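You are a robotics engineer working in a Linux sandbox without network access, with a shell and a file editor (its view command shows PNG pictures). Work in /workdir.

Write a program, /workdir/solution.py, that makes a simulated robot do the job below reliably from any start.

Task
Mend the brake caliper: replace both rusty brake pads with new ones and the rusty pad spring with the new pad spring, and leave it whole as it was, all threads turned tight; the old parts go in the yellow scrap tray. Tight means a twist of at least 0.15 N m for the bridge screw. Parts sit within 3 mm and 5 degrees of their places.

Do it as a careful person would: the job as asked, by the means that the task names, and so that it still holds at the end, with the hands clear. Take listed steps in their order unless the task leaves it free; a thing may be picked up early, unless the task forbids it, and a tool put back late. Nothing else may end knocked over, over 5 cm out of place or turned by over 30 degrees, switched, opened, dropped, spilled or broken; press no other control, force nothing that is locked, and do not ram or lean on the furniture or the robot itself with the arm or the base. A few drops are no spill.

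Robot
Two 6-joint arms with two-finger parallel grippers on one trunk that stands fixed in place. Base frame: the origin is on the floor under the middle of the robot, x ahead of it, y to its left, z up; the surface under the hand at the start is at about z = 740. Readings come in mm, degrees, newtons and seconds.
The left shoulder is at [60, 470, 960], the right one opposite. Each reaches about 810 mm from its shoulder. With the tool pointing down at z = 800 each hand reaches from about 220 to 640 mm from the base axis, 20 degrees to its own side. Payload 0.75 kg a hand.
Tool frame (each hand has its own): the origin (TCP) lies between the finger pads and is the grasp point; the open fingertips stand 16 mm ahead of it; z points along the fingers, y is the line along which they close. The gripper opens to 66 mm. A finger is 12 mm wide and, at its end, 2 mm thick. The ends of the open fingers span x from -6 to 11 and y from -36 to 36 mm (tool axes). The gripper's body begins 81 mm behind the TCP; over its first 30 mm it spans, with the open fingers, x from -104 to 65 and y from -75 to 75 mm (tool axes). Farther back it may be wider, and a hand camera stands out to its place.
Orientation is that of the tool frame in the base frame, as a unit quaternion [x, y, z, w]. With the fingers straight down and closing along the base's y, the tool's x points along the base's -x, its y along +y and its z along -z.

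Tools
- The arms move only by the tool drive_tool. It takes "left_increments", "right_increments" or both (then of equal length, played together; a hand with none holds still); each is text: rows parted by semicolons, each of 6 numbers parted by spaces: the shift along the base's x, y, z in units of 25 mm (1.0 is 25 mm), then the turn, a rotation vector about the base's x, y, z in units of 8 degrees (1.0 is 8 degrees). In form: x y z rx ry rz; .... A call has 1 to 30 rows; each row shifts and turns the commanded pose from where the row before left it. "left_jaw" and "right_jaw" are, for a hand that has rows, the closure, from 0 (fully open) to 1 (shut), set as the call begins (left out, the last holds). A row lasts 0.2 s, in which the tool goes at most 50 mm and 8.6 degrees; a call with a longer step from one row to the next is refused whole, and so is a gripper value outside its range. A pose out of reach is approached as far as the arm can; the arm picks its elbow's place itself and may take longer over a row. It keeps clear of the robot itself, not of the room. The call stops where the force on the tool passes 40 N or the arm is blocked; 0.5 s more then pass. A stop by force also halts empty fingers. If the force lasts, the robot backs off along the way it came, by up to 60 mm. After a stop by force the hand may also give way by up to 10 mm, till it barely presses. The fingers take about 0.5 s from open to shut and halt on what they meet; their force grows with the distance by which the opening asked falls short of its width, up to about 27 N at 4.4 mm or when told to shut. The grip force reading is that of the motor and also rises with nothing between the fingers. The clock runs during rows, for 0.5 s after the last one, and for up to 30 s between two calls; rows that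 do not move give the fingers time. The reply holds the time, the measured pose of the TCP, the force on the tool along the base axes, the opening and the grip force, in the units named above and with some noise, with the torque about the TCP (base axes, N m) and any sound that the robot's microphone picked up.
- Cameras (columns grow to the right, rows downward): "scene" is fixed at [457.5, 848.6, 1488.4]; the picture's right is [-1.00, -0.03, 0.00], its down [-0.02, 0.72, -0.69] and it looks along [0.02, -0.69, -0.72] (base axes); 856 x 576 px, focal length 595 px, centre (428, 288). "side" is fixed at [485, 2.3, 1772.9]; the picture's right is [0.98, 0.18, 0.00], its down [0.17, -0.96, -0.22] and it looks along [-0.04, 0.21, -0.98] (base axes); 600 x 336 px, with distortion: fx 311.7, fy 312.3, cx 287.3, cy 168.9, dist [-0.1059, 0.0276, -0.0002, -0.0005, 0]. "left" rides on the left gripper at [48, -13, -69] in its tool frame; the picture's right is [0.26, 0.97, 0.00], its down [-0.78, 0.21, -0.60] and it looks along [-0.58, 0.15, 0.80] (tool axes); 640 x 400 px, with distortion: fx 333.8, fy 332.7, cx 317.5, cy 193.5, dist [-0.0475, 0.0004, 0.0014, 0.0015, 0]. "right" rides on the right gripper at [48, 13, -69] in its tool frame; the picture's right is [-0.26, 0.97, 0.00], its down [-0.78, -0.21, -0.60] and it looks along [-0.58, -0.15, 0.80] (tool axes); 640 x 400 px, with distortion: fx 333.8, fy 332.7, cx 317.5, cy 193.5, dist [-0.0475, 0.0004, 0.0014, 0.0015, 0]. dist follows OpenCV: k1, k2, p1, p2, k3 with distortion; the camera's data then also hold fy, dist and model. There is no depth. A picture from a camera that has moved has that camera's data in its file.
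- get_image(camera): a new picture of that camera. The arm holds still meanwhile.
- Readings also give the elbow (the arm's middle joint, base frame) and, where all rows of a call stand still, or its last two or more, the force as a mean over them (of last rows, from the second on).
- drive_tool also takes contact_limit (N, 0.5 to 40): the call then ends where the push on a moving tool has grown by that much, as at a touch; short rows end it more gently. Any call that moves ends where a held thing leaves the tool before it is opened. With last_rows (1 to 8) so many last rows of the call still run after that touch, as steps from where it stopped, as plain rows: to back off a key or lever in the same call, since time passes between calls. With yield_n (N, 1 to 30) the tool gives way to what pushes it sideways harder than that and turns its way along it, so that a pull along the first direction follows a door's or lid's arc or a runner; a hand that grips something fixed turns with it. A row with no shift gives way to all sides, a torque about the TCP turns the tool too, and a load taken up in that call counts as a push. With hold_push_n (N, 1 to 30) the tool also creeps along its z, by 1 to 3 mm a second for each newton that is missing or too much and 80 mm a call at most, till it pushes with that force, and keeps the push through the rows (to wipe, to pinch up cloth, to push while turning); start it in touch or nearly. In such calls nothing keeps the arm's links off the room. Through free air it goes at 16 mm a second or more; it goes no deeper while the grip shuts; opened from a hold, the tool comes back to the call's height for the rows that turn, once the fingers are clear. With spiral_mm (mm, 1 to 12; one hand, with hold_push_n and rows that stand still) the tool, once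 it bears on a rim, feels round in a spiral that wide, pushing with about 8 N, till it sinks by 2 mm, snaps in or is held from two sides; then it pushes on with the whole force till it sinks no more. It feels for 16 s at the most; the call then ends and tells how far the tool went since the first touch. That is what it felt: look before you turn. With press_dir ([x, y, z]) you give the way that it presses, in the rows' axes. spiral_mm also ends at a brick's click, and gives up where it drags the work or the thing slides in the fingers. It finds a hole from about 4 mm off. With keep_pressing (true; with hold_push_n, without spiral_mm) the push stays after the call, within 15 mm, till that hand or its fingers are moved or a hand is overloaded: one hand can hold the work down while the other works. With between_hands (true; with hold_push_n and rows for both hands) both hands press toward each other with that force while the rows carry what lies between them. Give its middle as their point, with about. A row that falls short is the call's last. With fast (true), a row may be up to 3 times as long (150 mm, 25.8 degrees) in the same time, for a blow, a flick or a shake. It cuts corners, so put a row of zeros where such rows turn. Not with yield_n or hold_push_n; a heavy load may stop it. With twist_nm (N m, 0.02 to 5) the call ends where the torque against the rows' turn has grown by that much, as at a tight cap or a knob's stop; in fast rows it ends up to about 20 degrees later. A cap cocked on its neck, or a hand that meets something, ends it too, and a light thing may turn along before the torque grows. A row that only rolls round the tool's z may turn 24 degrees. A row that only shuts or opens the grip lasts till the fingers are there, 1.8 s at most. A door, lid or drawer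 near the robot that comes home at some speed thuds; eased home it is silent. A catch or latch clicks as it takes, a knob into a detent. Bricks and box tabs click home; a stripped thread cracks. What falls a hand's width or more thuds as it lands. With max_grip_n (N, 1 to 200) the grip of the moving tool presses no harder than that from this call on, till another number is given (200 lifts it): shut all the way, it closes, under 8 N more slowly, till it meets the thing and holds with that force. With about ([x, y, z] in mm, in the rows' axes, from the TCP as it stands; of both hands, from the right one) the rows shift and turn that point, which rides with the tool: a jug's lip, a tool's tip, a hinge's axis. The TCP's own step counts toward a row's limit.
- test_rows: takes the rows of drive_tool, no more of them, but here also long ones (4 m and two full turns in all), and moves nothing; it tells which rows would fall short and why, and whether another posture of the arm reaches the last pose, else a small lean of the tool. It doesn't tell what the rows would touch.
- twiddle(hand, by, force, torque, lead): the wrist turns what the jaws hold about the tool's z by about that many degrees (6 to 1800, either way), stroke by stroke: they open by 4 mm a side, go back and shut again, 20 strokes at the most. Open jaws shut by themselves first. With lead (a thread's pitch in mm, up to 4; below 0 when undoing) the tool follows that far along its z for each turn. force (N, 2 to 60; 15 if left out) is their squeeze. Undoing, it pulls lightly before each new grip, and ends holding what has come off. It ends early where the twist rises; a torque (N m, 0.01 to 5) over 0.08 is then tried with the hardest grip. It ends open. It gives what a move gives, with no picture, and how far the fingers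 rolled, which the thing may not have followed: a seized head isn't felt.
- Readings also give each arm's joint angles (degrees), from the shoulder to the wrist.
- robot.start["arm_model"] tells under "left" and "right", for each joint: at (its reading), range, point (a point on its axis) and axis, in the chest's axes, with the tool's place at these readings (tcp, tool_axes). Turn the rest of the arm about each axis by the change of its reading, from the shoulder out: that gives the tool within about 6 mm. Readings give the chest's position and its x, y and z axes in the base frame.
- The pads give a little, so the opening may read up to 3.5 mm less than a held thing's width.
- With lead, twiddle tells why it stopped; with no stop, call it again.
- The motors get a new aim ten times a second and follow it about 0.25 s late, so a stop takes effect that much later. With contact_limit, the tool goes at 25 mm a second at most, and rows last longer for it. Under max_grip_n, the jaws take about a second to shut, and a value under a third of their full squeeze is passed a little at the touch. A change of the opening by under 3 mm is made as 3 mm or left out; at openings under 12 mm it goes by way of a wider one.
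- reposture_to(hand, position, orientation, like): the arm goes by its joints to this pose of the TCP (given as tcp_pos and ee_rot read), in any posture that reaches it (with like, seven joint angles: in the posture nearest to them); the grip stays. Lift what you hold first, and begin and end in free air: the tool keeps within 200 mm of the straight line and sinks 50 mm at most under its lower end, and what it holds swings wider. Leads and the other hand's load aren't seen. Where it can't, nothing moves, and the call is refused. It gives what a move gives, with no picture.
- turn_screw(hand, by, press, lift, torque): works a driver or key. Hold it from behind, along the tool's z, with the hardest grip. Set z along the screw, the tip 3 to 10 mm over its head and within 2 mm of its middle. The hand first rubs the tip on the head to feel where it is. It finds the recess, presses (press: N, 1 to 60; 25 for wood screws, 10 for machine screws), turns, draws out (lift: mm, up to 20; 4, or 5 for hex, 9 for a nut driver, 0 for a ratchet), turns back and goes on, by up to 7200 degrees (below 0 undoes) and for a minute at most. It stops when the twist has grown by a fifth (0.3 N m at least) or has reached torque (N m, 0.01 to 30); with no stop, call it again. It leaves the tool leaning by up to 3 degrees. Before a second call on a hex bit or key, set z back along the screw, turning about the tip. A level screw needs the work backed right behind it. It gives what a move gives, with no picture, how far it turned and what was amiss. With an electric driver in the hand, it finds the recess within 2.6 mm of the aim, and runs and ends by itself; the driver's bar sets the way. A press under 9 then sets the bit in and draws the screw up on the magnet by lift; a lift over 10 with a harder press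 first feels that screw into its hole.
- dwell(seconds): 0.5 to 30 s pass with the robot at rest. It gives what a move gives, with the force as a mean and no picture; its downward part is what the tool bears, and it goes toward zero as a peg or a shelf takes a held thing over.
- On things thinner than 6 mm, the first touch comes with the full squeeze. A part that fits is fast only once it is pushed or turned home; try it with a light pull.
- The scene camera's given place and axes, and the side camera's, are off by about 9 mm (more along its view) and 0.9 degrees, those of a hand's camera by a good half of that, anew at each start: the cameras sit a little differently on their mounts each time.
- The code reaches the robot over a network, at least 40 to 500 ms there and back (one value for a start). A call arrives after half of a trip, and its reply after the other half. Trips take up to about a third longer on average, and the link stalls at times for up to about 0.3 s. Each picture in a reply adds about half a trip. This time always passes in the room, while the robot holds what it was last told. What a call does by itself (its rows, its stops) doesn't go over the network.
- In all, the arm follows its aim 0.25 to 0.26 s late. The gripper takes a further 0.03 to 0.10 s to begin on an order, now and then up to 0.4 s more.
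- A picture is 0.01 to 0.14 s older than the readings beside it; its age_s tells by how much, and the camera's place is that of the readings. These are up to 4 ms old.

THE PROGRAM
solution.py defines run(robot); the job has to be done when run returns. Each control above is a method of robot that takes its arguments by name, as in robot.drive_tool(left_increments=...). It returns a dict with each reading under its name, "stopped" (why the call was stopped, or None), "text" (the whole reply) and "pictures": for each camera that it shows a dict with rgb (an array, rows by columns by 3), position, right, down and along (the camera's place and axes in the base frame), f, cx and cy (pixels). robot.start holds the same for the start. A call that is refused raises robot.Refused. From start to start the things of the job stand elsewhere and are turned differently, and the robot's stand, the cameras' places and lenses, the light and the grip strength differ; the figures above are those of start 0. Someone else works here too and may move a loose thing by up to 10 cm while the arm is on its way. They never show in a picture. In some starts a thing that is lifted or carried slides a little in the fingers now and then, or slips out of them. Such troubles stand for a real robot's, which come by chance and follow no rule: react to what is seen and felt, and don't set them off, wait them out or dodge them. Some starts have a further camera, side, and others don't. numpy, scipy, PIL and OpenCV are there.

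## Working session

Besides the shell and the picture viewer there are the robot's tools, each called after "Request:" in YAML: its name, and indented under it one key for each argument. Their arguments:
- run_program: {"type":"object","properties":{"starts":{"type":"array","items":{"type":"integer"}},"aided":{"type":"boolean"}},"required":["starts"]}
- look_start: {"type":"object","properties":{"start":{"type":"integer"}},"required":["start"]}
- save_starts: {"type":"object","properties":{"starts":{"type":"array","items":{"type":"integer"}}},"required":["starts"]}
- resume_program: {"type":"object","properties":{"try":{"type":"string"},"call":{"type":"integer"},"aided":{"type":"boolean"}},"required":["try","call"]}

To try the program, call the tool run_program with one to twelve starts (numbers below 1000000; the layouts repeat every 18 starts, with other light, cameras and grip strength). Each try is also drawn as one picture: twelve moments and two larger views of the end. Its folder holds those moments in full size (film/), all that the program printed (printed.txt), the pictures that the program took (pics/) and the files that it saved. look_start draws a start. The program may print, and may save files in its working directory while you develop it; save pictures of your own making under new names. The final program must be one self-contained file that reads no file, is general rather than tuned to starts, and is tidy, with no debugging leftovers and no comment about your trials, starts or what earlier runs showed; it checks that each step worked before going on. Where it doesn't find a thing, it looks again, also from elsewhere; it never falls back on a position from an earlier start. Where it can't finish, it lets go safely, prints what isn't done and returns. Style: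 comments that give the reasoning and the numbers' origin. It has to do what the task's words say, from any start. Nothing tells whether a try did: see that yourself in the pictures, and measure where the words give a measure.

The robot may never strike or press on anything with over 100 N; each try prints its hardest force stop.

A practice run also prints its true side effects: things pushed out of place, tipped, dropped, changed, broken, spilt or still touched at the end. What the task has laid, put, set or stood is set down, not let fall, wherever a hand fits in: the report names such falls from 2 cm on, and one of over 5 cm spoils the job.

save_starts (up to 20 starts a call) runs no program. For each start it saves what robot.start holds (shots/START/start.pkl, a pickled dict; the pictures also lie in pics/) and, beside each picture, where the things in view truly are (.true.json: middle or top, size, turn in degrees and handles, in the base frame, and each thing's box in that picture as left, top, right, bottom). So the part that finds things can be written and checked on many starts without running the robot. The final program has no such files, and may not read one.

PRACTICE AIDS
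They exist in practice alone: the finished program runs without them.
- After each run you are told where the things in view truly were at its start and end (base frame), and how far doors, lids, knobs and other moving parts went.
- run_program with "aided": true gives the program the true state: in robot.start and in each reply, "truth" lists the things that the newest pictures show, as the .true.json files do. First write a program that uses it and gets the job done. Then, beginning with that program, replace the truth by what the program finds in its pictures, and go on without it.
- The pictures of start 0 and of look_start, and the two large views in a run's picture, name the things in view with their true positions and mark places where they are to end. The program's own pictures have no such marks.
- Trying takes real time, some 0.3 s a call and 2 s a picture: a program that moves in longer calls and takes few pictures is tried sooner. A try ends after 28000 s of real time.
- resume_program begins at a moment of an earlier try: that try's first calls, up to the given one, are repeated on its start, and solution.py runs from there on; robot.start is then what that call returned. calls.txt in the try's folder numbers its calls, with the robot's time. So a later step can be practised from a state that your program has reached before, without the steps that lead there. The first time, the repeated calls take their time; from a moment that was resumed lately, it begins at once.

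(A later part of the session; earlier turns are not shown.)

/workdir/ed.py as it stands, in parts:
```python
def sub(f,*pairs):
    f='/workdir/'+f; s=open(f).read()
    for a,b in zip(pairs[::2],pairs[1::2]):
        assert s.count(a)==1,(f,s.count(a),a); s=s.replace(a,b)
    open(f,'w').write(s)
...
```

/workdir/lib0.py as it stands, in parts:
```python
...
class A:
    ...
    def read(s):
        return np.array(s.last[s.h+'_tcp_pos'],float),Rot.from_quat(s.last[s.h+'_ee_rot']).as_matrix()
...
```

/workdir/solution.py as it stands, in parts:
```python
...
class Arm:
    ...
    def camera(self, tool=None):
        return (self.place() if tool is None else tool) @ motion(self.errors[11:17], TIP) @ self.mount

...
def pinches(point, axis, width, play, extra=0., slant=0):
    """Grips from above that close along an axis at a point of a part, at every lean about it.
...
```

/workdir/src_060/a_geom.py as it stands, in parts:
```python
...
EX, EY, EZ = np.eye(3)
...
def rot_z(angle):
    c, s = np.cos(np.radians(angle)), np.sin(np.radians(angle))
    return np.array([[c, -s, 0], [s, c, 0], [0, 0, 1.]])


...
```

```bash
cd /workdir && cat src/d_see.py; sed -n 240,262p src/j_job.py
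```

```text
# ---------------------------------------------------------------------------------------------
# Pictures, and fitting shapes to them.
# ---------------------------------------------------------------------------------------------

def camera_pose(data):
    axes = np.array([data["right"], data["down"], data["along"]], float).T
    return pose(data["position"], Rotation.from_matrix(axes).as_matrix())


def on_plane(camera, rays, height):
    """Where sight lines meet a level plane."""
    rays = rays @ camera[:3, :3].T
    return camera[:3, 3] + rays * (height - camera[2, 3]) / np.minimum(rays[..., 2:], -1e-3)


def over_bench(points):
    return (points[..., 0] > 250) & (points[..., 0] < 850) & (abs(points[..., 1]) < 680)


def within_reach(points):
    return (points[..., 0] > 275) & (points[..., 0] < 750) & (abs(points[..., 1]) < 680)


class Lens:
    def __init__(self, data):
        self.size = np.array(np.shape(data["rgb"])[1::-1])
        self.focal = np.array([data["f"], data.get("fy", data["f"])], float)
        self.centre = np.array([data["cx"], data["cy"]], float)
        self.dist = np.array(data.get("dist", np.zeros(5)), float)

    def _bend(self, flat):
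        k1, k2, p1, p2, k3 = self.dist
        x, y = flat[..., 0], flat[..., 1]
        r2 = np.minimum(x * x + y * y, 2.2)
        gain = 1 + r2 * (k1 + r2 * (k2 + r2 * k3))
        return np.stack([x * gain + 2 * p1 * x * y + p2 * (r2 + 2 * x * x),
                         y * gain + 2 * p2 * x * y + p1 * (r2 + 2 * y * y)], -1)

    def pixels(self, points):
        """Where points given in the camera's own axes show."""
        flat = points[..., :2] / np.maximum(points[..., 2:], 5.)
        return self._bend(np.clip(flat, -4, 4)) * self.focal + self.centre

    def rays(self, pixels):
        """Sight lines through pixels, in the camera's own axes and of depth 1."""
        aim = (np.asarray(pixels, float) - self.centre) / self.focal
        flat = aim.copy()
        for _ in range(5):
            flat += aim - self._bend(flat)
        return np.concatenate([flat, np.ones_like(flat[..., :1])], -1)

    def shows(self, pixels, margin=3):
        return ((pixels >= margin) & (pixels <= self.size - 1 - margin)).all(-1)


class Picture(Lens):
    """A picture, and for each paint a map of how likely each pixel is to show it."""

    def __init__(self, data, cast=None):
        super().__init__(data)
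        self.rgb, self.given, self.lens = np.asarray(data["rgb"], np.float32), camera_pose(data), Lens(data)
        self.grid = np.stack(np.meshgrid(np.arange(2, self.size[0], 4), np.arange(2, self.size[1], 4)), -1)
        self.cast = cast
        features = self._colour_features()
        odds = np.zeros((STEEL + 1, *self.rgb.shape[:2]), np.float32)
        for paint, mean, deviation in PAINTS:
            miss = (((features - np.float32(mean)) / np.float32(deviation)) ** 2).sum(2)
            odds[paint] = (1 + miss / 6) ** -4.5 / np.prod(deviation)
        self.paint = odds / odds.sum(0)
        # A lining is as grey as the bench, only dimmer, by 0.35 to 1 in log brightness.
        self.paint[DIM] = self.paint[[GREY, DARK]].sum(0) * np.clip((.5 - abs(features[..., 0] + .68)) / .14, 0, 1)
        # Bright steel shines from dark grey to white, but always about 0.09 bluer than the bench.
        tint = cv2.GaussianBlur(features[..., 2], (0, 0), .9)
        self.paint[STEEL] = self.paint[GREY] * np.clip(np.minimum(tint - .03, .24 - tint) / .035, 0, 1)

    def _colour_features(self):
        """Log brightness, red-green and blue-yellow, all relative to the bench's grey."""
        logs = np.log(self.rgb[2::4, 2::4] + 10)
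        light = logs.mean(2)
        grey = (np.ptp(logs, axis=2) < .33) & (light >= np.percentile(light, 95) - .45)
        if self.cast is None:
            bench = grey & over_bench(on_plane(self.given, self.rays(self.grid), BENCH))
            self.cast = np.median((logs - light[..., None])[bench], axis=0) if bench.any() else np.zeros(3)
        white = self.cast + (np.median(light[grey]) if grey.sum() > 100 else np.log(180))
        logs = np.log(cv2.GaussianBlur(self.rgb, (0, 0), .7) + 10) - np.float32(white - .05)
        red, green, blue = np.moveaxis(logs, 2, 0)
        return np.dstack([(red + green + blue) / 3, red - green, blue - (red + green) / 2])

    def uncovered(self, camera, things):
        """For every fourth pixel, whether none of the things shows there."""
        depth = first_hit(camera, self.rays(self.grid.reshape(-1, 2)), things)[0]
        return np.isinf(depth).reshape(self.grid.shape[:2])


def sample(image, pixels):
    pixels = pixels.astype(np.float32)
    return cv2.remap(image, pixels[..., 0], pixels[..., 1], cv2.INTER_LINEAR,
                     borderMode=cv2.BORDER_REPLICATE)


def first_hit(camera, rays, things):
    """Depth and paint of the nearest thing along sight lines; the bench counts as grey."""
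    depth, paint = np.full(len(rays), np.inf), np.full(len(rays), GREY)
    for shape, place in things:
        local = inv(place) @ camera
        turned_rays = rays @ local[:3, :3].T
        off = norm(np.cross(unit(turned_rays), shape.middle - local[:3, 3]), axis=1)
        near = np.flatnonzero(off < shape.radius)
        if len(near):
            reach, colour = shape.hit(local[:3, 3], turned_rays[near])
            paint[near] = np.where(reach < depth[near], colour, paint[near])
            depth[near] = np.minimum(depth[near], reach)
    return depth, paint


class Outline:
    """The points where some things' silhouettes should part two paints in a picture."""

    def __init__(self, picture, camera, things, others=(), margin=3, most=420, side=2.5):
        parts = []
        for shape, place in things:
            facing = shape.planes @ np.r_[carry(inv(place), camera[:3, 3]), 1] > 0
            rim = facing[shape.faces[:, 0]] != facing[shape.faces[:, 1]]
            outward = shape.planes[shape.faces[rim], :3].sum(1)
            parts.append((carry(place, shape.spots[rim]), shape.steps[rim] @ place[:3, :3].T,
                          outward @ place[:3, :3].T, shape.spot_paint[rim], shape.trust[rim]))
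        points, steps, outward, paint, trust = (np.concatenate(x) for x in zip(*parts))
        view = inv(camera)
        local = carry(view, points)
        pixels = picture.pixels(local)
        along = picture.pixels(carry(view, points + .1 * steps)) - pixels
        length = 10 * norm(along, axis=1) * picture.shows(pixels, margin) * (local[:, 2] > 15)
        # One point for about every 3 px of outline, so that near and far edges count alike.
        marks = np.cumsum(length) // max(3., length.sum() / (2 * most))
        keep = np.flatnonzero(np.diff(marks, prepend=0) > 0)
        points, outward, paint, trust, local, pixels, along = (
            x[keep] for x in (points, outward, paint, trust, local, pixels, along))
        normals = unit(along[:, ::-1] * (1, -1))
        out = picture.pixels(carry(view, points + .01 * outward)) - pixels
        normals *= np.where((out * normals).sum(1) < 0, -1, 1)[:, None]
        probes = np.vstack([pixels + k * normals for k in (-.5, -side, .7, side)])
        depth, seen = first_hit(camera, picture.rays(probes), [*things, *others])
        depth, seen = depth.reshape(4, -1), seen.reshape(4, -1)
        keep = ((depth[0] > local[:, 2] - 2.5) & (seen[0] == paint) & (seen[1] == paint)
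                & (seen[2] == seen[3]) & (seen[3] != paint))
        self.points, self.pixels, self.normals = points[keep], pixels[keep], normals[keep]
        self.inner, self.outer, self.trust = paint[keep], seen[3][keep], trust[keep]
        self.picture, self.view = picture, view

    def slopes(self, about):
        """Pixels of travel of each point for each of the six numbers of a change."""
        moved = [carry(self.view @ motion(.01 * change, about), self.points) for change in np.eye(6)]
        return np.moveaxis(self.picture.pixels(np.array(moved)) - self.pixels, 0, 2) * 100

    def edges(self, reach):
        """Along each normal: offsets of colour steps, and how well each suits the two paints."""
        offsets = np.arange(-reach - 3, reach + 3.1, .5)
        line = self.pixels[:, None] + offsets[:, None] * self.normals[:, None]
        along = self.normals[:, None, ::-1] * (1, -1)
        colours = sum(sample(self.picture.rgb, line + k * along) for k in (-1, 0, 1)) / 3
        lead = np.zeros(line.shape[:2])
        for paint in set(self.inner) | set(self.outer):
            sign = 1. * (self.inner == paint) - .5 * (self.outer == paint)
            lead += sign[:, None] * sample(self.picture.paint[paint], line)
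        count = len(offsets) - 12
        suits = sum(lead[:, k:k + count] - lead[:, 12 - k:12 - k + count] for k in (0, 1, 2, 3)) / 4
        slope = sum(colours[:, 6 + k:6 + k + count] - colours[:, 6 - k:6 - k + count] for k in (1, 2))
        slope = norm(slope, axis=2)
        # Steel loses its tint at a grazing view, so there any sharp step from a grey counts too.
        grey = sample(self.picture.paint[GREY], line)[:, 2:2 + count] * (self.inner == STEEL)[:, None]
        suits = np.maximum(suits, grey * np.clip((slope - 12) / 50, 0, .5))
        before, here, after = slope[:, :-2], slope[:, 1:-1], slope[:, 2:]
        peak = (here > before) & (here >= after) & self.picture.shows(line[:, 7:-7], 2)
        fine = .25 * (before - after) / np.minimum(before - 2 * here + after, -1e-6)
        worth = np.clip(suits[:, 1:-1], 0, 1) * (here / slope.max(1, keepdims=True).clip(12)) ** .5
        return offsets[7:-7] + np.clip(fine, -.25, .25), peak * worth


class Fit:
    """A fitted motion of the things (base frame), its covariance and how much outline agreed.

    `ends` is the share in the direction where it is least: a bar's sides agree even if it has slid."""

    def __init__(self, step, covariance=None, count=0, share=0., ends=0.):
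        self.step, self.covariance, self.count, self.share, self.ends = step, covariance, count, share, ends

    def good(self, count, share, ends=0.):
        return self.count >= count and self.share >= share and self.ends >= ends


def contrast(line, paints, free, pixels, side):
    """For trial places of an outline's points: how well they part their paints, summed."""
    score, valid = 0, True
    for sign in (-1, 1):
        x, y = np.moveaxis(np.rint(pixels + sign * side * line.normals).astype(int), -1, 0)
        valid &= free[(y // 4 + 1).clip(0, free.shape[0] - 1), (x // 4 + 1).clip(0, free.shape[1] - 1)]
        x, y = x.clip(0, paints.shape[2] - 1), y.clip(0, paints.shape[1] - 1)
        score = score - sign * (paints[line.inner, y, x] - .5 * paints[line.outer, y, x])
    return (score * valid).sum(-1)


def blurred(paints, blur):
    return np.array([cv2.GaussianBlur(paint, (0, 0), blur) for paint in paints])


def rough_search(picture, camera, things, others, covariance, about):
    """A change within the covariance under which the outline parts the right paints best."""
    line = Outline(picture, camera, things, margin=-70, most=200, side=4)
    if len(line.points) < 10:
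        return np.zeros(6)
    free, chance = np.pad(picture.uncovered(camera, others), 1), np.random.default_rng(0)
    slopes, root = line.slopes(about), np.linalg.cholesky(covariance)
    mean, scatter = np.zeros(6), 1.3 * np.eye(6)
    for blur, counts in ((4, (3000, 1000)), (2.5, (600, 600)), (1.5, (400, 400))):
        paints = blurred(picture.paint, blur)
        for count in counts:
            draws = mean + chance.standard_normal((count, 6)) @ scatter.T
            pixels = line.pixels + np.tensordot(draws @ root.T, slopes, (1, 2))
            score = contrast(line, paints, free, pixels, blur + 1) - .4 * (draws ** 2).sum(1)
            best = draws[np.argsort(-score)[:25]]
            mean = best[:10].mean(0)
            scatter = np.linalg.cholesky(np.cov(best.T) + .1 * scatter @ scatter.T)
    return root @ best[0]


def fit(picture, camera, things, others, covariance, about, search=False):
    """Moves `things` as one, within the covariance (about a point), onto their outline."""
    stiffness, change = np.linalg.inv(covariance), np.zeros(6)
    if search:
        change = rough_search(picture, camera, things, others, covariance, about)
    for reach, widths in ((12, (6, 5, 4, 3, 2.5)), (6, (3, 2.2, 1.6, 1.2)), (4, (1.2, .9, .7, .7))):
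        step = motion(change, about)
        line = Outline(picture, camera, [(shape, step @ place) for shape, place in things], others)
        if len(line.points) < 8:
            return Fit(np.eye(4))
        offsets, worth = line.edges(reach)
        slopes = (line.normals[:, :, None] * line.slopes(about + change[:3])).sum(1)
        more = np.zeros(6)
        for width in widths:
            miss = offsets - (slopes @ more)[:, None]
            odds = worth * np.exp(-.5 * (miss / width) ** 2)
            total = odds.sum(1)
            aim = (odds * offsets).sum(1) / (total + 1e-9)
            # Neighbouring points share their errors: about eight of them count as one.
            weight = line.trust * total / (total + .12) / (8 * (.7 * width) ** 2)
            known = stiffness + slopes.T @ (weight[:, None] * slopes)
            more = np.linalg.solve(known, slopes.T @ (weight * aim) - stiffness @ change)
        change = change + more
    agreed = ((abs(offsets - (slopes @ more)[:, None]) < 1.2) & (worth > .2)).any(1)
    angles = np.radians(np.arange(0, 180, 15))
    facing = line.trust * (np.c_[np.cos(angles), np.sin(angles)] @ line.normals.T) ** 4
    return Fit(motion(change, about), np.linalg.inv(known), int(agreed.sum()),
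               float(np.average(agreed, weights=line.trust)), ((facing @ agreed + 1) / (facing.sum(1) + 1)).min())


def patches(picture, camera, paint, height, size, free):
    """Points on a level plane where a paint gathers over about `size` mm, the strongest first."""
    points = np.stack(np.meshgrid(np.arange(250, 850, 4.), np.arange(-680, 680, 4.), [height]), -1)[:, :, 0]
    local = carry(inv(camera), points)
    pixels = picture.pixels(local)
    shown = picture.paint[paint] * cv2.resize(np.float32(free), tuple(picture.size))
    seen = sample(cv2.GaussianBlur(shown, (0, 0), 1), pixels) * picture.shows(pixels) * (local[..., 2] > 30)
    gathered = cv2.GaussianBlur(np.float32(seen), (0, 0), size / 12)
    peaks = (gathered == cv2.dilate(gathered, np.ones((9, 9)))) & (gathered > max(.04, .2 * gathered.max()))
    return points[peaks][np.argsort(-gathered[peaks])]


def hunt(picture, camera, shape, paint, rests, others):
    """Places on the bench where the shape, in one of its resting poses, fits; the best first."""
    free = picture.uncovered(camera, others)
    marked = np.vstack([solid.points for solid in shape.solids if solid.paint == paint])
    size = np.ptp(marked, axis=0).prod() ** (1 / 3)
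    steps = np.linspace(-1, 1, 15) * (8 + .3 * size)
    shifts = np.array([[x, y] for x in steps for y in steps])
    height = carry(rests[0], marked.mean(0))[2]
    paints, trials = blurred(picture.paint, 1.5), []
    for point in patches(picture, camera, paint, height, size, free)[:6]:
        for rest in rests:
            place = shifted(rest, (point - carry(rest, marked.mean(0))) * (1, 1, 0))
            line = Outline(picture, camera, [(shape, place)], margin=-40, most=100, side=2)
            if len(line.points) >= 12:
                pixels = line.pixels + np.tensordot(shifts, line.slopes(point)[..., :2], (1, 2))
                score = contrast(line, paints, np.pad(free, 1), pixels, 2.5) / (len(line.points) + 10)
                trials.append((score.max(), shifted(place, np.r_[shifts[score.argmax()], 0])))
    found = []
    for _, place in sorted(trials, key=lambda trial: -trial[0])[:4]:
        about = carry(place, shape.middle)
        result = fit(picture, camera, [(shape, place)], others, spread((6, 6, 4), (1, 1, 8)), about)
        if result.good(14, .6):
            found.append((result.share - 3 / result.count, result.step @ place))
    return sorted(found, key=lambda entry: -entry[0])


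class Witness:
    """What a picture says about a fallen part: by how much each pixel suits each paint better
    than it suits the things known to lie there."""

    def __init__(self, picture, camera, others):
        self.picture, self.camera, self.others = picture, camera, others
        self.depth, behind = (each.reshape(picture.grid.shape[:2]).repeat(4, 0).repeat(4, 1)
                              for each in first_hit(camera, picture.rays(picture.grid.reshape(-1, 2)), others))
        paints = picture.paint.copy()
        # Shadows on the bench and lit dark paint look like lining; steel may glare, or mirror the bench.
        steel = np.maximum(paints[STEEL], np.clip((picture.rgb.min(2) - 235) / 12, 0, 1))
        paints[DARK] = np.maximum(paints[DARK], paints[DIM])
        paints[STEEL] = (paints[GREY] + np.maximum(steel, .3 * paints[DIM])) / 2
        paints[GREY] *= 1 - np.maximum(steel, .6 * paints[DIM])
        paints[DIM] *= 1 - steel
        self.gain = blurred(paints - np.take_along_axis(paints, behind[None], 0), 1.2)

    def says(self, points, paint):
        """The gain where these points show, and whether they do."""
        local = carry(inv(self.camera), points)
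        pixels = self.picture.pixels(local)
        x, y = np.moveaxis(np.int32(pixels + .5).clip(0, self.picture.size - 1), -1, 0)
        shown = self.picture.shows(pixels) & (local[..., 2] > 30) & (local[..., 2] < self.depth[y, x] + 3)
        return self.gain[paint, y, x] * shown, shown


def lattice(*axes):
    return np.stack(np.meshgrid(*axes, indexing="ij"), -1)


def clusters(witnesses, paint, near, gaps):
    """Points around `near`, on or just over something, where the pictures agree on a paint."""
    span = np.arange(-210, 211, 6.)
    points = lattice(near[0] + span, near[1] + span, BENCH + np.arange(2, 170, 6.))
    gains, shown = zip(*(witness.says(points, paint) for witness in witnesses))
    ranked = np.sort(np.where(shown, gains, 1).clip(0), axis=0)
    agreed = (.85 * ranked[0] + .15 * ranked[-len(ranked) // 2] * (np.sum(shown, axis=0) > 2))
    agreed *= (np.sum(shown, axis=0) >= min(2, len(witnesses))) & within_reach(points)
    agreed[agreed > .02] *= gaps(points[agreed > .02]) < 35
    mass = ndimage.gaussian_filter(agreed, 2.5)
    peaks = mass == ndimage.maximum_filter(mass, 11)
    mass /= 1 + (norm((points - near)[..., :2], axis=-1) / 120) ** 2
    peaks &= mass > max(.005, .15 * mass.max())
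    return points[peaks][np.argsort(-mass[peaks])]


def presence(witnesses, shape, paint, place):
    """How clearly a shape's paint shows at a place: about 0.7 if it is there, under 0.2 if not."""
    skin, normals, paints = shape.skin(1500)
    sums = np.array([0., 5.])
    for witness in witnesses:
        facing = normals @ place[:3, :3].T @ unit(witness.camera[:3, 3] - place[:3, 3])
        sums += np.array(witness.says(carry(place, skin), paints)) @ (facing.clip(0) * (paints == paint))
    return sums[0] / sums[1]


def likeliest(witnesses, shape, point, gaps):
    """The poses near a point in which the shape covers most of what looks like it, with their scores.

    Many random attitudes are improved side by side. `gaps` tells how far points are from other
    things; the shape can neither lie in those nor float over them."""
    skin, normals, paints = shape.skin(450)
    span, chance = np.arange(-75, 76, 3.), np.random.default_rng(0)
    room = np.array([gaps(sheet.reshape(-1, 3)).reshape(len(span), -1) for sheet in point + lattice(span, span, span)])
    sunk = (-1.5 - room).clip(0, 10)
    aloft = (span - np.maximum.accumulate(np.where(room < 0, span, -100), axis=2) - 4.5).clip(0, 15)

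    def scores(turns, middles, every):
        points = (skin[::every] - shape.middle) @ turns.transpose(0, 2, 1) + middles[:, None]
        cells = tuple(np.moveaxis(np.int32((points - point - span[0]) / 3 + .5).clip(0, len(span) - 1), -1, 0))
        total = -.3 * sunk[cells].mean(1) - .006 * aloft[cells].min(1)
        for witness in witnesses:
            facing = (unit(witness.camera[:3, 3] - middles)[:, None] @ turns @ normals[::every].T)[:, 0]
            total += (witness.says(points, paints[::every])[0] * facing.clip(0)).mean(1)
        return total

    def improved(turns, middles, sizes, every):
        for size in sizes:
            steps = size * chance.standard_normal((len(turns), 24, 6)) * chance.random((len(turns), 24, 1))
            steps[:, 0] = 0
            turns = (turn(2 * steps[..., 3:].reshape(-1, 3)).reshape(-1, 24, 3, 3) @ turns[:, None]).reshape(-1, 3, 3)
            middles = (middles[:, None] + steps[..., :3]).reshape(-1, 3)
            score = scores(turns, middles, every)
            best = score.reshape(-1, 24).argmax(1) + np.arange(0, len(score), 24)
            turns, middles = turns[best], middles[best]
        order = np.argsort(-score[best])
        return turns[order], middles[order], score[best][order]

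    turns, middles = Rotation.random(4000, 0).as_matrix(), point + 9 * chance.standard_normal((4000, 3))
    best = np.argsort(-scores(turns, middles, 4))[:90]
    turns, middles, _ = improved(turns[best], middles[best], (12, 12, 10, 8, 8, 6, 6, 4), 4)
    # The parts look much alike when turned over or round, so the best few are tried in those ways too.
    flips = np.eye(3), rot_x(180), rot_y(180), rot_z(180)
    origins = (middles - turns @ shape.middle)[:7].repeat((15, 4, 4, 4, 4, 4, 4), 0)
    turns = np.array([*(rot_z(yaw) @ turns[0] for yaw in range(30, 360, 30)),
                      *(each @ flip for each in turns[:7] for flip in flips)])
    turns, middles, _ = improved(turns, origins + turns @ shape.middle, (10, 10, 8, 6, 6, 4, 4, 3, 3), 2)
    alike = np.einsum("aij,bij->ab", turns, turns) > 1 + 2 * np.cos(np.radians(18))
    best = np.flatnonzero(~np.tril(alike, -1).any(1))[:12]
    turns, middles, score = improved(turns[best], middles[best], (4, 4, 3, 3, 2, 2, 2, 1.5, 1.5, 1, 1), 1)
    return [(score[k], pose(middles[k] - turns[k] @ shape.middle, turns[k]))
            for k in range(len(score)) if score[k] > .75 * score[0]]


def confirmed(witnesses, shape, score, place):
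    """A guess fitted to each picture's outline in turn, and its score times the share that agreed."""
    doubt, about, shares = spread(3, 4), carry(place, shape.middle), []
    for witness in witnesses:
        result = fit(witness.picture, witness.camera, [(shape, place)], witness.others, doubt, about)
        shares.append(result.share * result.good(12, .5))
        if shares[-1]:
            place, doubt = result.step @ place, result.covariance + spread(.7, .3)
    return score * np.mean(shares), place
        for thing, flip in zip(things, agreed.argmax(1)):
            self.put(thing, thing.base, thing.local @ motion(thing.errors) @ pose(rotation=rot_z(180 * flip)), doubt)

    def take(self, part, places, lift, care=1., extra=0.):
        """Gets a part into a hand that can bring it to one of the places, by way of the bench if need be."""
        self.open_window()
        for _ in range(6):
            self.need(part)
            cost, arm, grip, relay = self.plan(part, places, lift, care, extra)
            if np.isinf(cost):
                if not self.any_grips(part) and self.overhang(self.bridge.on(self.caliper), part) > 3:
                    self.swing_away(part)
                self.bring_out(part)
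                continue
            self.pick(arm, part, grip)
            if relay is None:
                return arm
            self.set_down(arm, None, relay)
        raise Trouble("no good grip on the " + part.name)

    def see_bridge(self):
        """Makes sure where the bridge is. If it has slipped or been struck, it has only swung about its screw."""
        if self.bridge.known() and self.inspect(self.bridge, 180, 70):
```

```bash
cd /workdir && cat build.sh && awk 'length>120{print FILENAME":"FNR": "$0}' src/*.py && head -40 src/a_geom.py && sed -n 1,60p src/j_job.py
```

```text
#!/bin/bash
# usage: build.sh main.py  -> solution.py
cd /workdir; cat src/*.py $@ > solution.py; python3 -m py_compile solution.py
src/j_job.py:24:                   for skew in skews for slant in (-16, -8, 0, 8, 16) for along in ((-10, 0, 10) if width == 20 else (0,))
src/j_job.py:26:                                       12 + (skew / 11) ** 2, 1 + abs(skew) / 10 + (slant / 7) ** 2 + width // 30, slant)]
from collections import namedtuple
from functools import lru_cache
from itertools import islice

import cv2
import numpy as np
from scipy import ndimage
from scipy.spatial import ConvexHull, KDTree
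from scipy.spatial.transform import Rotation

norm = np.linalg.norm
EX, EY, EZ = np.eye(3)
ORIGIN = np.zeros(3)


# ---------------------------------------------------------------------------------------------
# Poses. A pose is a 4 x 4 matrix in mm. A small change of a pose is six numbers: a shift in mm
# and a rotation vector in degrees, both along the base axes, turning about a named point.
# ---------------------------------------------------------------------------------------------

def turn(vector):
    return Rotation.from_rotvec(vector, degrees=True).as_matrix()


def turn_of(matrix):
    return Rotation.from_matrix(matrix).as_rotvec(degrees=True)


def rot_x(angle):
    c, s = np.cos(np.radians(angle)), np.sin(np.radians(angle))
    return np.array([[1., 0, 0], [0, c, -s], [0, s, c]])


def rot_y(angle):
    c, s = np.cos(np.radians(angle)), np.sin(np.radians(angle))
    return np.array([[c, 0, s], [0, 1., 0], [-s, 0, c]])


def rot_z(angle):
    c, s = np.cos(np.radians(angle)), np.sin(np.radians(angle))


# ---------------------------------------------------------------------------------------------
# The job.
# ---------------------------------------------------------------------------------------------

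def make_pad(name, plate):
    # The tab is 4.7 thick and stands 12 mm over the deck; the fingertips stop 2.5 mm above that.
    grips = pinches((-4.65, 0, 22.5), EX, 4.5, 10)
    # A pad that lies flat can be stood up by the edges of its tab, or only moved by its body.
    makeshifts = [*all_round([(-4.65, 0, 21), (-4.65, 0, 24)], EY, 27.5, 12, 1),
                  *all_round([(-4.65, 0, 26)], EX, 4.5, 10, 1),
                  *all_round([(0, y, z) for y in (-30, 0, 30) for z in (-22, 3)], EX, 13.5, 12, 2),
                  *all_round([(x, y, -9) for x in (-3, 3) for y in (-25, 25)], EZ, 45.4, 12, 3)]
    return Part(name, pad_shape(plate), plate, 360, 64, grips, makeshifts,
                [(rot_y(90), 25), (rot_y(-90), 30)])


def make_spring(name, paint):
    # By the sides of its hump; across its ends only if it cannot be reached otherwise.
    grips = pinches((0, 0, 3.5), EY, 20, 10) + pinches((0, 0, 4), EX, 37.3, 10, 4)
    # A skew grip turns the spring square to the fingers as they shut.
    makeshifts = [grip for axis, width, skews in ((EY, 20, (0, 15, -15, 28, -28, 40, -40)), (EX, 37.3, (0, 20, -20)))
                  for skew in skews for slant in (-16, -8, 0, 8, 16) for along in ((-10, 0, 10) if width == 20 else (0,))
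                  for grip in pinches(rot_z(90) @ axis * along + EZ * 3, rot_z(skew) @ axis, width,
                                      12 + (skew / 11) ** 2, 1 + abs(skew) / 10 + (slant / 7) ** 2 + width // 30, slant)]
    makeshifts += [*all_round([(0, -9, 6), (0, 9, 6)], EX, 37.3, 10, 2),
                   *all_round([(x, 0, z) for x in (-12, 12) for z in (8, 11)], EY, 18.5, 12, 2),
                   *all_round([(0, -29, .4), (0, 29, .4)], EX, 37.3, 10, 3, (8, 5), 15)]
    # From its back it is taken by one wing and turned until it stands on the other, past upright;
    # let go, it tips over the right way up.
    tilts = [(rot_x(side * angle), angle / 3) for angle in (25, 45, 60, 67, 74) for side in (1, -1)]
    return Part(name, spring_shape(paint), paint, 180, 28, grips, makeshifts, [*tilts, (rot_x(180), 50)])


def make_bridge():
    # By its middle; or beyond the pads' tabs, if it has come down askew and leaves no gap beside one.
    grips = pinches((0, 0, 9.5), EX, 25.2, 7) + pinches((0, -30, 9.5), EX, 25.2, 7, 4)
    return Part("bridge", bridge_shape(), YELLOW, 180, 0, grips, [])


def hinged(angle, tilt=0., lift=0.):
    """The bridge in the caliper's axes: swung about the hinge screw, its far end tilted up, and lifted."""
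    return pose((0, SCREW_SPAN, DECK + lift), rot_z(angle) @ rot_x(-tilt)) @ pose((0, -SCREW_SPAN, 0))


def hinged_aloft(angle):
    """As far up as the hinge's play allows; the loose screw's tip is then 7 mm over its bush."""
    return hinged(angle, 9, 3)


def hinged_at_rest(angle):
    """Beside the caliper, the bridge rocks on the rim of its foot and droops by the same play."""
    return hinged(angle) if abs(wrapped(angle)) < 45 else hinged(angle, -8, 2)


PAD_SEATS = [pose((side * PAD_SEAT, 0, PAD_HEIGHT), rot_z(90 + 90 * side)) for side in (-1, 1)]
SPRING_SEATS = [pose((0, 0, SPRING_SEAT), rot_z(yaw)) for yaw in (0, 180)]
RACK_SLOTS = [pose((x, 0, 36)) for x in (-27, 27)]
SCREW_SEATS = [pose((0, side * SCREW_SPAN, HEAD_SEAT)) for side in (1, -1)]
```

```bash
cd /workdir && python3 - <<'E'
from ed import sub
sub('src/j_job.py','''                  for skew in skews for slant in (-16, -8, 0, 8, 16) for along in ((-10, 0, 10) if width == 20 else (0,))
                  for grip in pinches(rot_z(90) @ axis * along + EZ * 3, rot_z(skew) @ axis, width,
                                      12 + (skew / 11) ** 2, 1 + abs(skew) / 10 + (slant / 7) ** 2 + width // 30, slant)]
''','''                  for skew in skews for slant in (-16, -8, 0, 8, 16)
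                  for along in ((-10, 0, 10) if width == 20 else (0,))
                  for grip in pinches(rot_z(90) @ axis * along + EZ * 3, rot_z(skew) @ axis, width,
                                      12 + (skew / 11) ** 2,
                                      1 + abs(skew) / 10 + (slant / 7) ** 2 + width // 30, slant)]
''')
s=open('src/a_geom.py').read()
doc='''"""Mends a brake caliper: two new pads and a new spring go in, the rusty ones into the scrap tray.

The bridge over the spring is held by two screws. One is undone and the other loosened, so that the
bridge swings aside on it; when the parts are changed it is swung back and both are turned tight.
The arms read their place only roughly, so each move near the work is guided by the hand's camera.
"""
'''
if not s.startswith('"""'): open('src/a_geom.py','w').write(doc+s)
E
./build.sh && wc solution.py && awk 'length>120' solution.py | wc -l && cat src/i_screw.py | sed -n 1,400p
```

```text
  2601  16640 135540 solution.py
0


# ---------------------------------------------------------------------------------------------
# Turning the screws. At the caliper the arms cannot stand the long hex key upright, but the top
# of each head is six-sided, and fingertips on its flats give 0.12 to 0.3 N m, depending on the
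# grip's strength.
# ---------------------------------------------------------------------------------------------

TIGHT = .15         # N m, from the task
STIFFNESS = .007    # N m a degree: how the twist at the wrist grows once a head is down


class Spinner:
    """One hand at one screw, turning about the screw's axis stroke by stroke."""

    OPEN = 24.      # leaves 5 mm on each side of the head

    def __init__(self, job, screw):
        self.job, self.screw, self.flats = job, screw, None
        yaws, point = np.arange(-160, 161, 5), screw.place()[:3, 3] + EZ * 10
        choices = []
        for arm in job.arms:
            for lean in (0, 10, 15, 20, 25, 30, 35):
                tools = np.array([leaning(arm, point, lean, yaw) for yaw in yaws])
                bad = yaws[np.isinf(arm.strain(tools)) | (arm.rough_joints(tools)[:, 2] < 26)]
                low, high = max([-165, *bad[bad <= 0]]) + 5, min([165, *bad[bad >= 0]]) - 5
                if high - low >= 60:
                    choices.append((high - low - 3 * lean, arm, lean, low, high))
        if not choices:
            raise Trouble("no hand can turn the " + screw.name)
        _, self.arm, self.lean, self.low, self.high = max(choices, key=lambda choice: choice[0])
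        self.middle = (self.low + self.high) / 2
        job.use(self.arm)
        self.arm.open_to(self.OPEN)
        for yaw, back in ((self.low / 4, 70), (self.high / 4, 35)):
            self.yaw = yaw
            if self.arm.joints_for(backed(self.tool(yaw), back)) is not None:
                job.travel(self.arm, backed(self.tool(yaw), back))
                job.learn(job.snap(self.arm), self.arm, job.caliper, [job.bridge])

    def rise(self):
        """How far the head stands above its seat."""
        return self.screw.on(self.job.caliper)[2, 3] - HEAD_SEAT

    def tool(self, yaw, press=0):
        """A deep grip, just clear of the bridge, holds best; but the head's lowest 3 mm are round,
        so for a hard twist the fingertips stay above them (`flats` then says by how much more)."""
        if self.flats is None:
            height = max(1.5, 2.3 + .04 * self.lean - self.rise())
        else:
            height = 4.4 + .03 * self.lean + self.flats
        return leaning(self.arm, self.screw.place()[:3, 3] + EZ * (height - press), self.lean, yaw)

    def swing(self, yaw, pace=7.5, press=0, touching=False):
        """Returns whether the hand got there unstopped."""
        yaws = np.linspace(self.yaw, yaw, int(abs(yaw - self.yaw) / pace) + 2)[1:]
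        path = self.arm.path_through([self.tool(each, press) for each in yaws])
        stopped = self.arm.follow(path, touching, 2 * touching)
        self.yaw = yaws[norm(path - self.arm.joints, axis=1).argmin()] if stopped else yaw
        return not stopped

    def come_down(self):
        self.arm.approach(backed(self.tool(self.yaw), 12), 6, 1.5, 3, tries=3)
        self.arm.glide(self.tool(self.yaw), 3)

    def leave(self):
        self.arm.glide(backed(self.tool(self.yaw), 25), 5)

    def look(self):
        """Measures the head's height. Returns whether it stands upright about where believed."""
        picture = self.job.snap(self.arm)
        self.job.learn(picture, self.arm, self.job.caliper, [self.job.bridge])
        self.job.widen(self.screw, spread((.1, .1, .7), .1))
        return self.job.learn(picture, self.arm, self.screw, count=12, share=.6)

    def holding(self):
        """The head reads 10.5 across its flats and 12 across its corners."""
        return 9.5 < self.arm.gap < 13.5

    def grip(self, yaw):
        if self.swing(yaw):
            self.arm.settle(self.tool(yaw), 1.5, 1)
            self.arm.shut()
        return self.holding()

    def let_go(self, held):
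        """After a grip that missed or slid off, the hand finds the head anew."""
        self.arm.open_to(self.OPEN)
        if not held:
            self.leave()
            self.look()
            self.come_down()
        return held

    def turn(self, yaw, pace, press=0):
        return self.swing(yaw, pace, press, True) and self.holding()

    def hard_arc(self, attempt):
        """The ends of a slow stroke on the flats; its place and height change with each attempt."""
        self.flats = (-.6, 0, -1.2)[attempt % 3]
        half = min(36, self.high - self.middle)
        middle = np.clip(self.middle + (0, 20, -20, 40)[attempt % 4], self.low + half, self.high - half)
        return middle - half, middle + half

    def spin(self, sense, highest=np.inf):
        """Light strokes for about a turn, then a look at the head; sense 1 undoes."""
        self.flats, span = None, self.high - self.low
        first, last = (self.low, self.high)[::sense]
        for _ in range(int(np.ceil(300 / span))):
            if self.rise() > highest:
                break
            # The thread takes only under a light push; aiming 4 mm too deep gives about 2 N.
            press = 4 * (sense < 0 and self.rise() > SCREW_FREE - 1.2)
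            if self.let_go(self.grip(first) and self.turn(last, 7.5, press)):
                rise = np.clip(self.rise() + sense * PITCH * span / 360, 0, SCREW_FREE)
                self.screw.local = raised(self.screw.local, rise - self.rise())
        self.swing(self.middle)
        self.look()

    def undo(self, wholly=True):
        """Turns the screw out of its thread, or only half way, so that the bridge can lift by 3 mm.

        The head's height may read 1 mm too great, so a screw that seems out gets two more turns."""
        if self.rise() > SCREW_FREE - 1.2 and not self.look():
            return None     # only a screw that has left its thread can lean
        self.come_down()
        self.look()
        goal, turns_left = (SCREW_FREE - 1.2, 3) if wholly else (4, 1)
        for attempt in range(22):
            if self.rise() < 1.2:
                first, last = self.hard_arc(attempt)
                self.let_go(self.grip(first) and self.turn(last, 2.5))
            self.spin(1, np.inf if wholly else goal + .3)
            turns_left -= self.rise() > goal
            if not turns_left:
                return self.leave()
        raise Trouble("the %s does not come out of its thread" % self.screw.name)

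    def centre(self):
        """A screw that came down on its bush's rim leans; a pinch from two sides rights it."""
        self.flats = 0
        self.arm.open_to(32)
        self.come_down()
        for _ in range(4):
            seen = 0
            for yaw in (self.middle - 45, self.middle + 45):
                self.grip(np.clip(yaw, self.low, self.high))
                self.arm.open_to(32)
                seen += self.look() > 0
            if seen == 2 and self.rise() < SCREW_FREE + 1.3:
                return self.leave()
        raise Trouble("the %s does not drop into its hole" % self.screw.name)

    def sample(self, yaws, pace):
        """Turns on in steps. Returns the yaws reached, the openings, and the twists about the screw."""
        readings = []
        for yaw in yaws:
            if not self.swing(yaw, pace, touching=True) or self.arm.gap < 9.5:
                break
            moment = self.arm.reply[self.arm.side + "_moment"]
            readings.append((yaw, self.arm.gap, -self.arm.place()[:3, 2] @ moment / np.cos(np.radians(self.lean))))
        return np.reshape(readings, (-1, 3)).T

    def force_on(self, attempt):
        """A slow, hard stroke. If the head stands fast, returns the yaw of its flats and the twist it bore.

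        The fingers then ride over its corners: their opening swells by 1.4 mm every 60 degrees,
        and the twist is at its peak just past a flat. A dry run shows the wrist's own friction."""
        last, first = self.hard_arc(attempt)
        self.swing(first)
        _, _, idle = self.sample(np.linspace(first, last, 7)[1:], 3.1)
        yaws, gaps, twists = self.sample(np.linspace(first, last, 13)[1:] if self.grip(first) else [], .8)
        self.let_go(self.holding())
        if len(idle) < 6 or len(yaws) < 12:
            return None
        wave = 2 * np.mean((gaps[2:].mean() - gaps[2:]) * np.exp(6j * np.radians(yaws[2:])))
        flat = np.degrees(np.angle(wave)) / 6
        peak = abs((flat - yaws) % 60 - 8) < 6
        return (flat, twists[peak].mean() - idle.mean()) if abs(wave) > .45 else None

    def tighten(self):
        """Returns how tight the screw has become, in N m.

        A weak grip slips at about what is asked. But each slow stroke works the head on by a degree
        or two, which adds to that. The aim is well over the mark, as a stroke reads 0.04 N m off."""
        self.come_down()
        self.look()
        strokes = []
        for attempt in range(40):
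            if not strokes:
                self.spin(-1)
            if strokes or self.rise() < 1:
                strokes += filter(None, [self.force_on(attempt)])
            if len(strokes) > 3:
                flats, twists = np.transpose(strokes[1:])   # in the first, the head may still have been running home
                tightness = twists.mean() + STIFFNESS * wrapped(flats[0] - flats[-2:], 60).mean()
                if tightness > TIGHT + .1 or len(strokes) == 16:
                    self.leave()
                    return tightness
        raise Trouble("the %s does not go down its thread" % self.screw.name)
```

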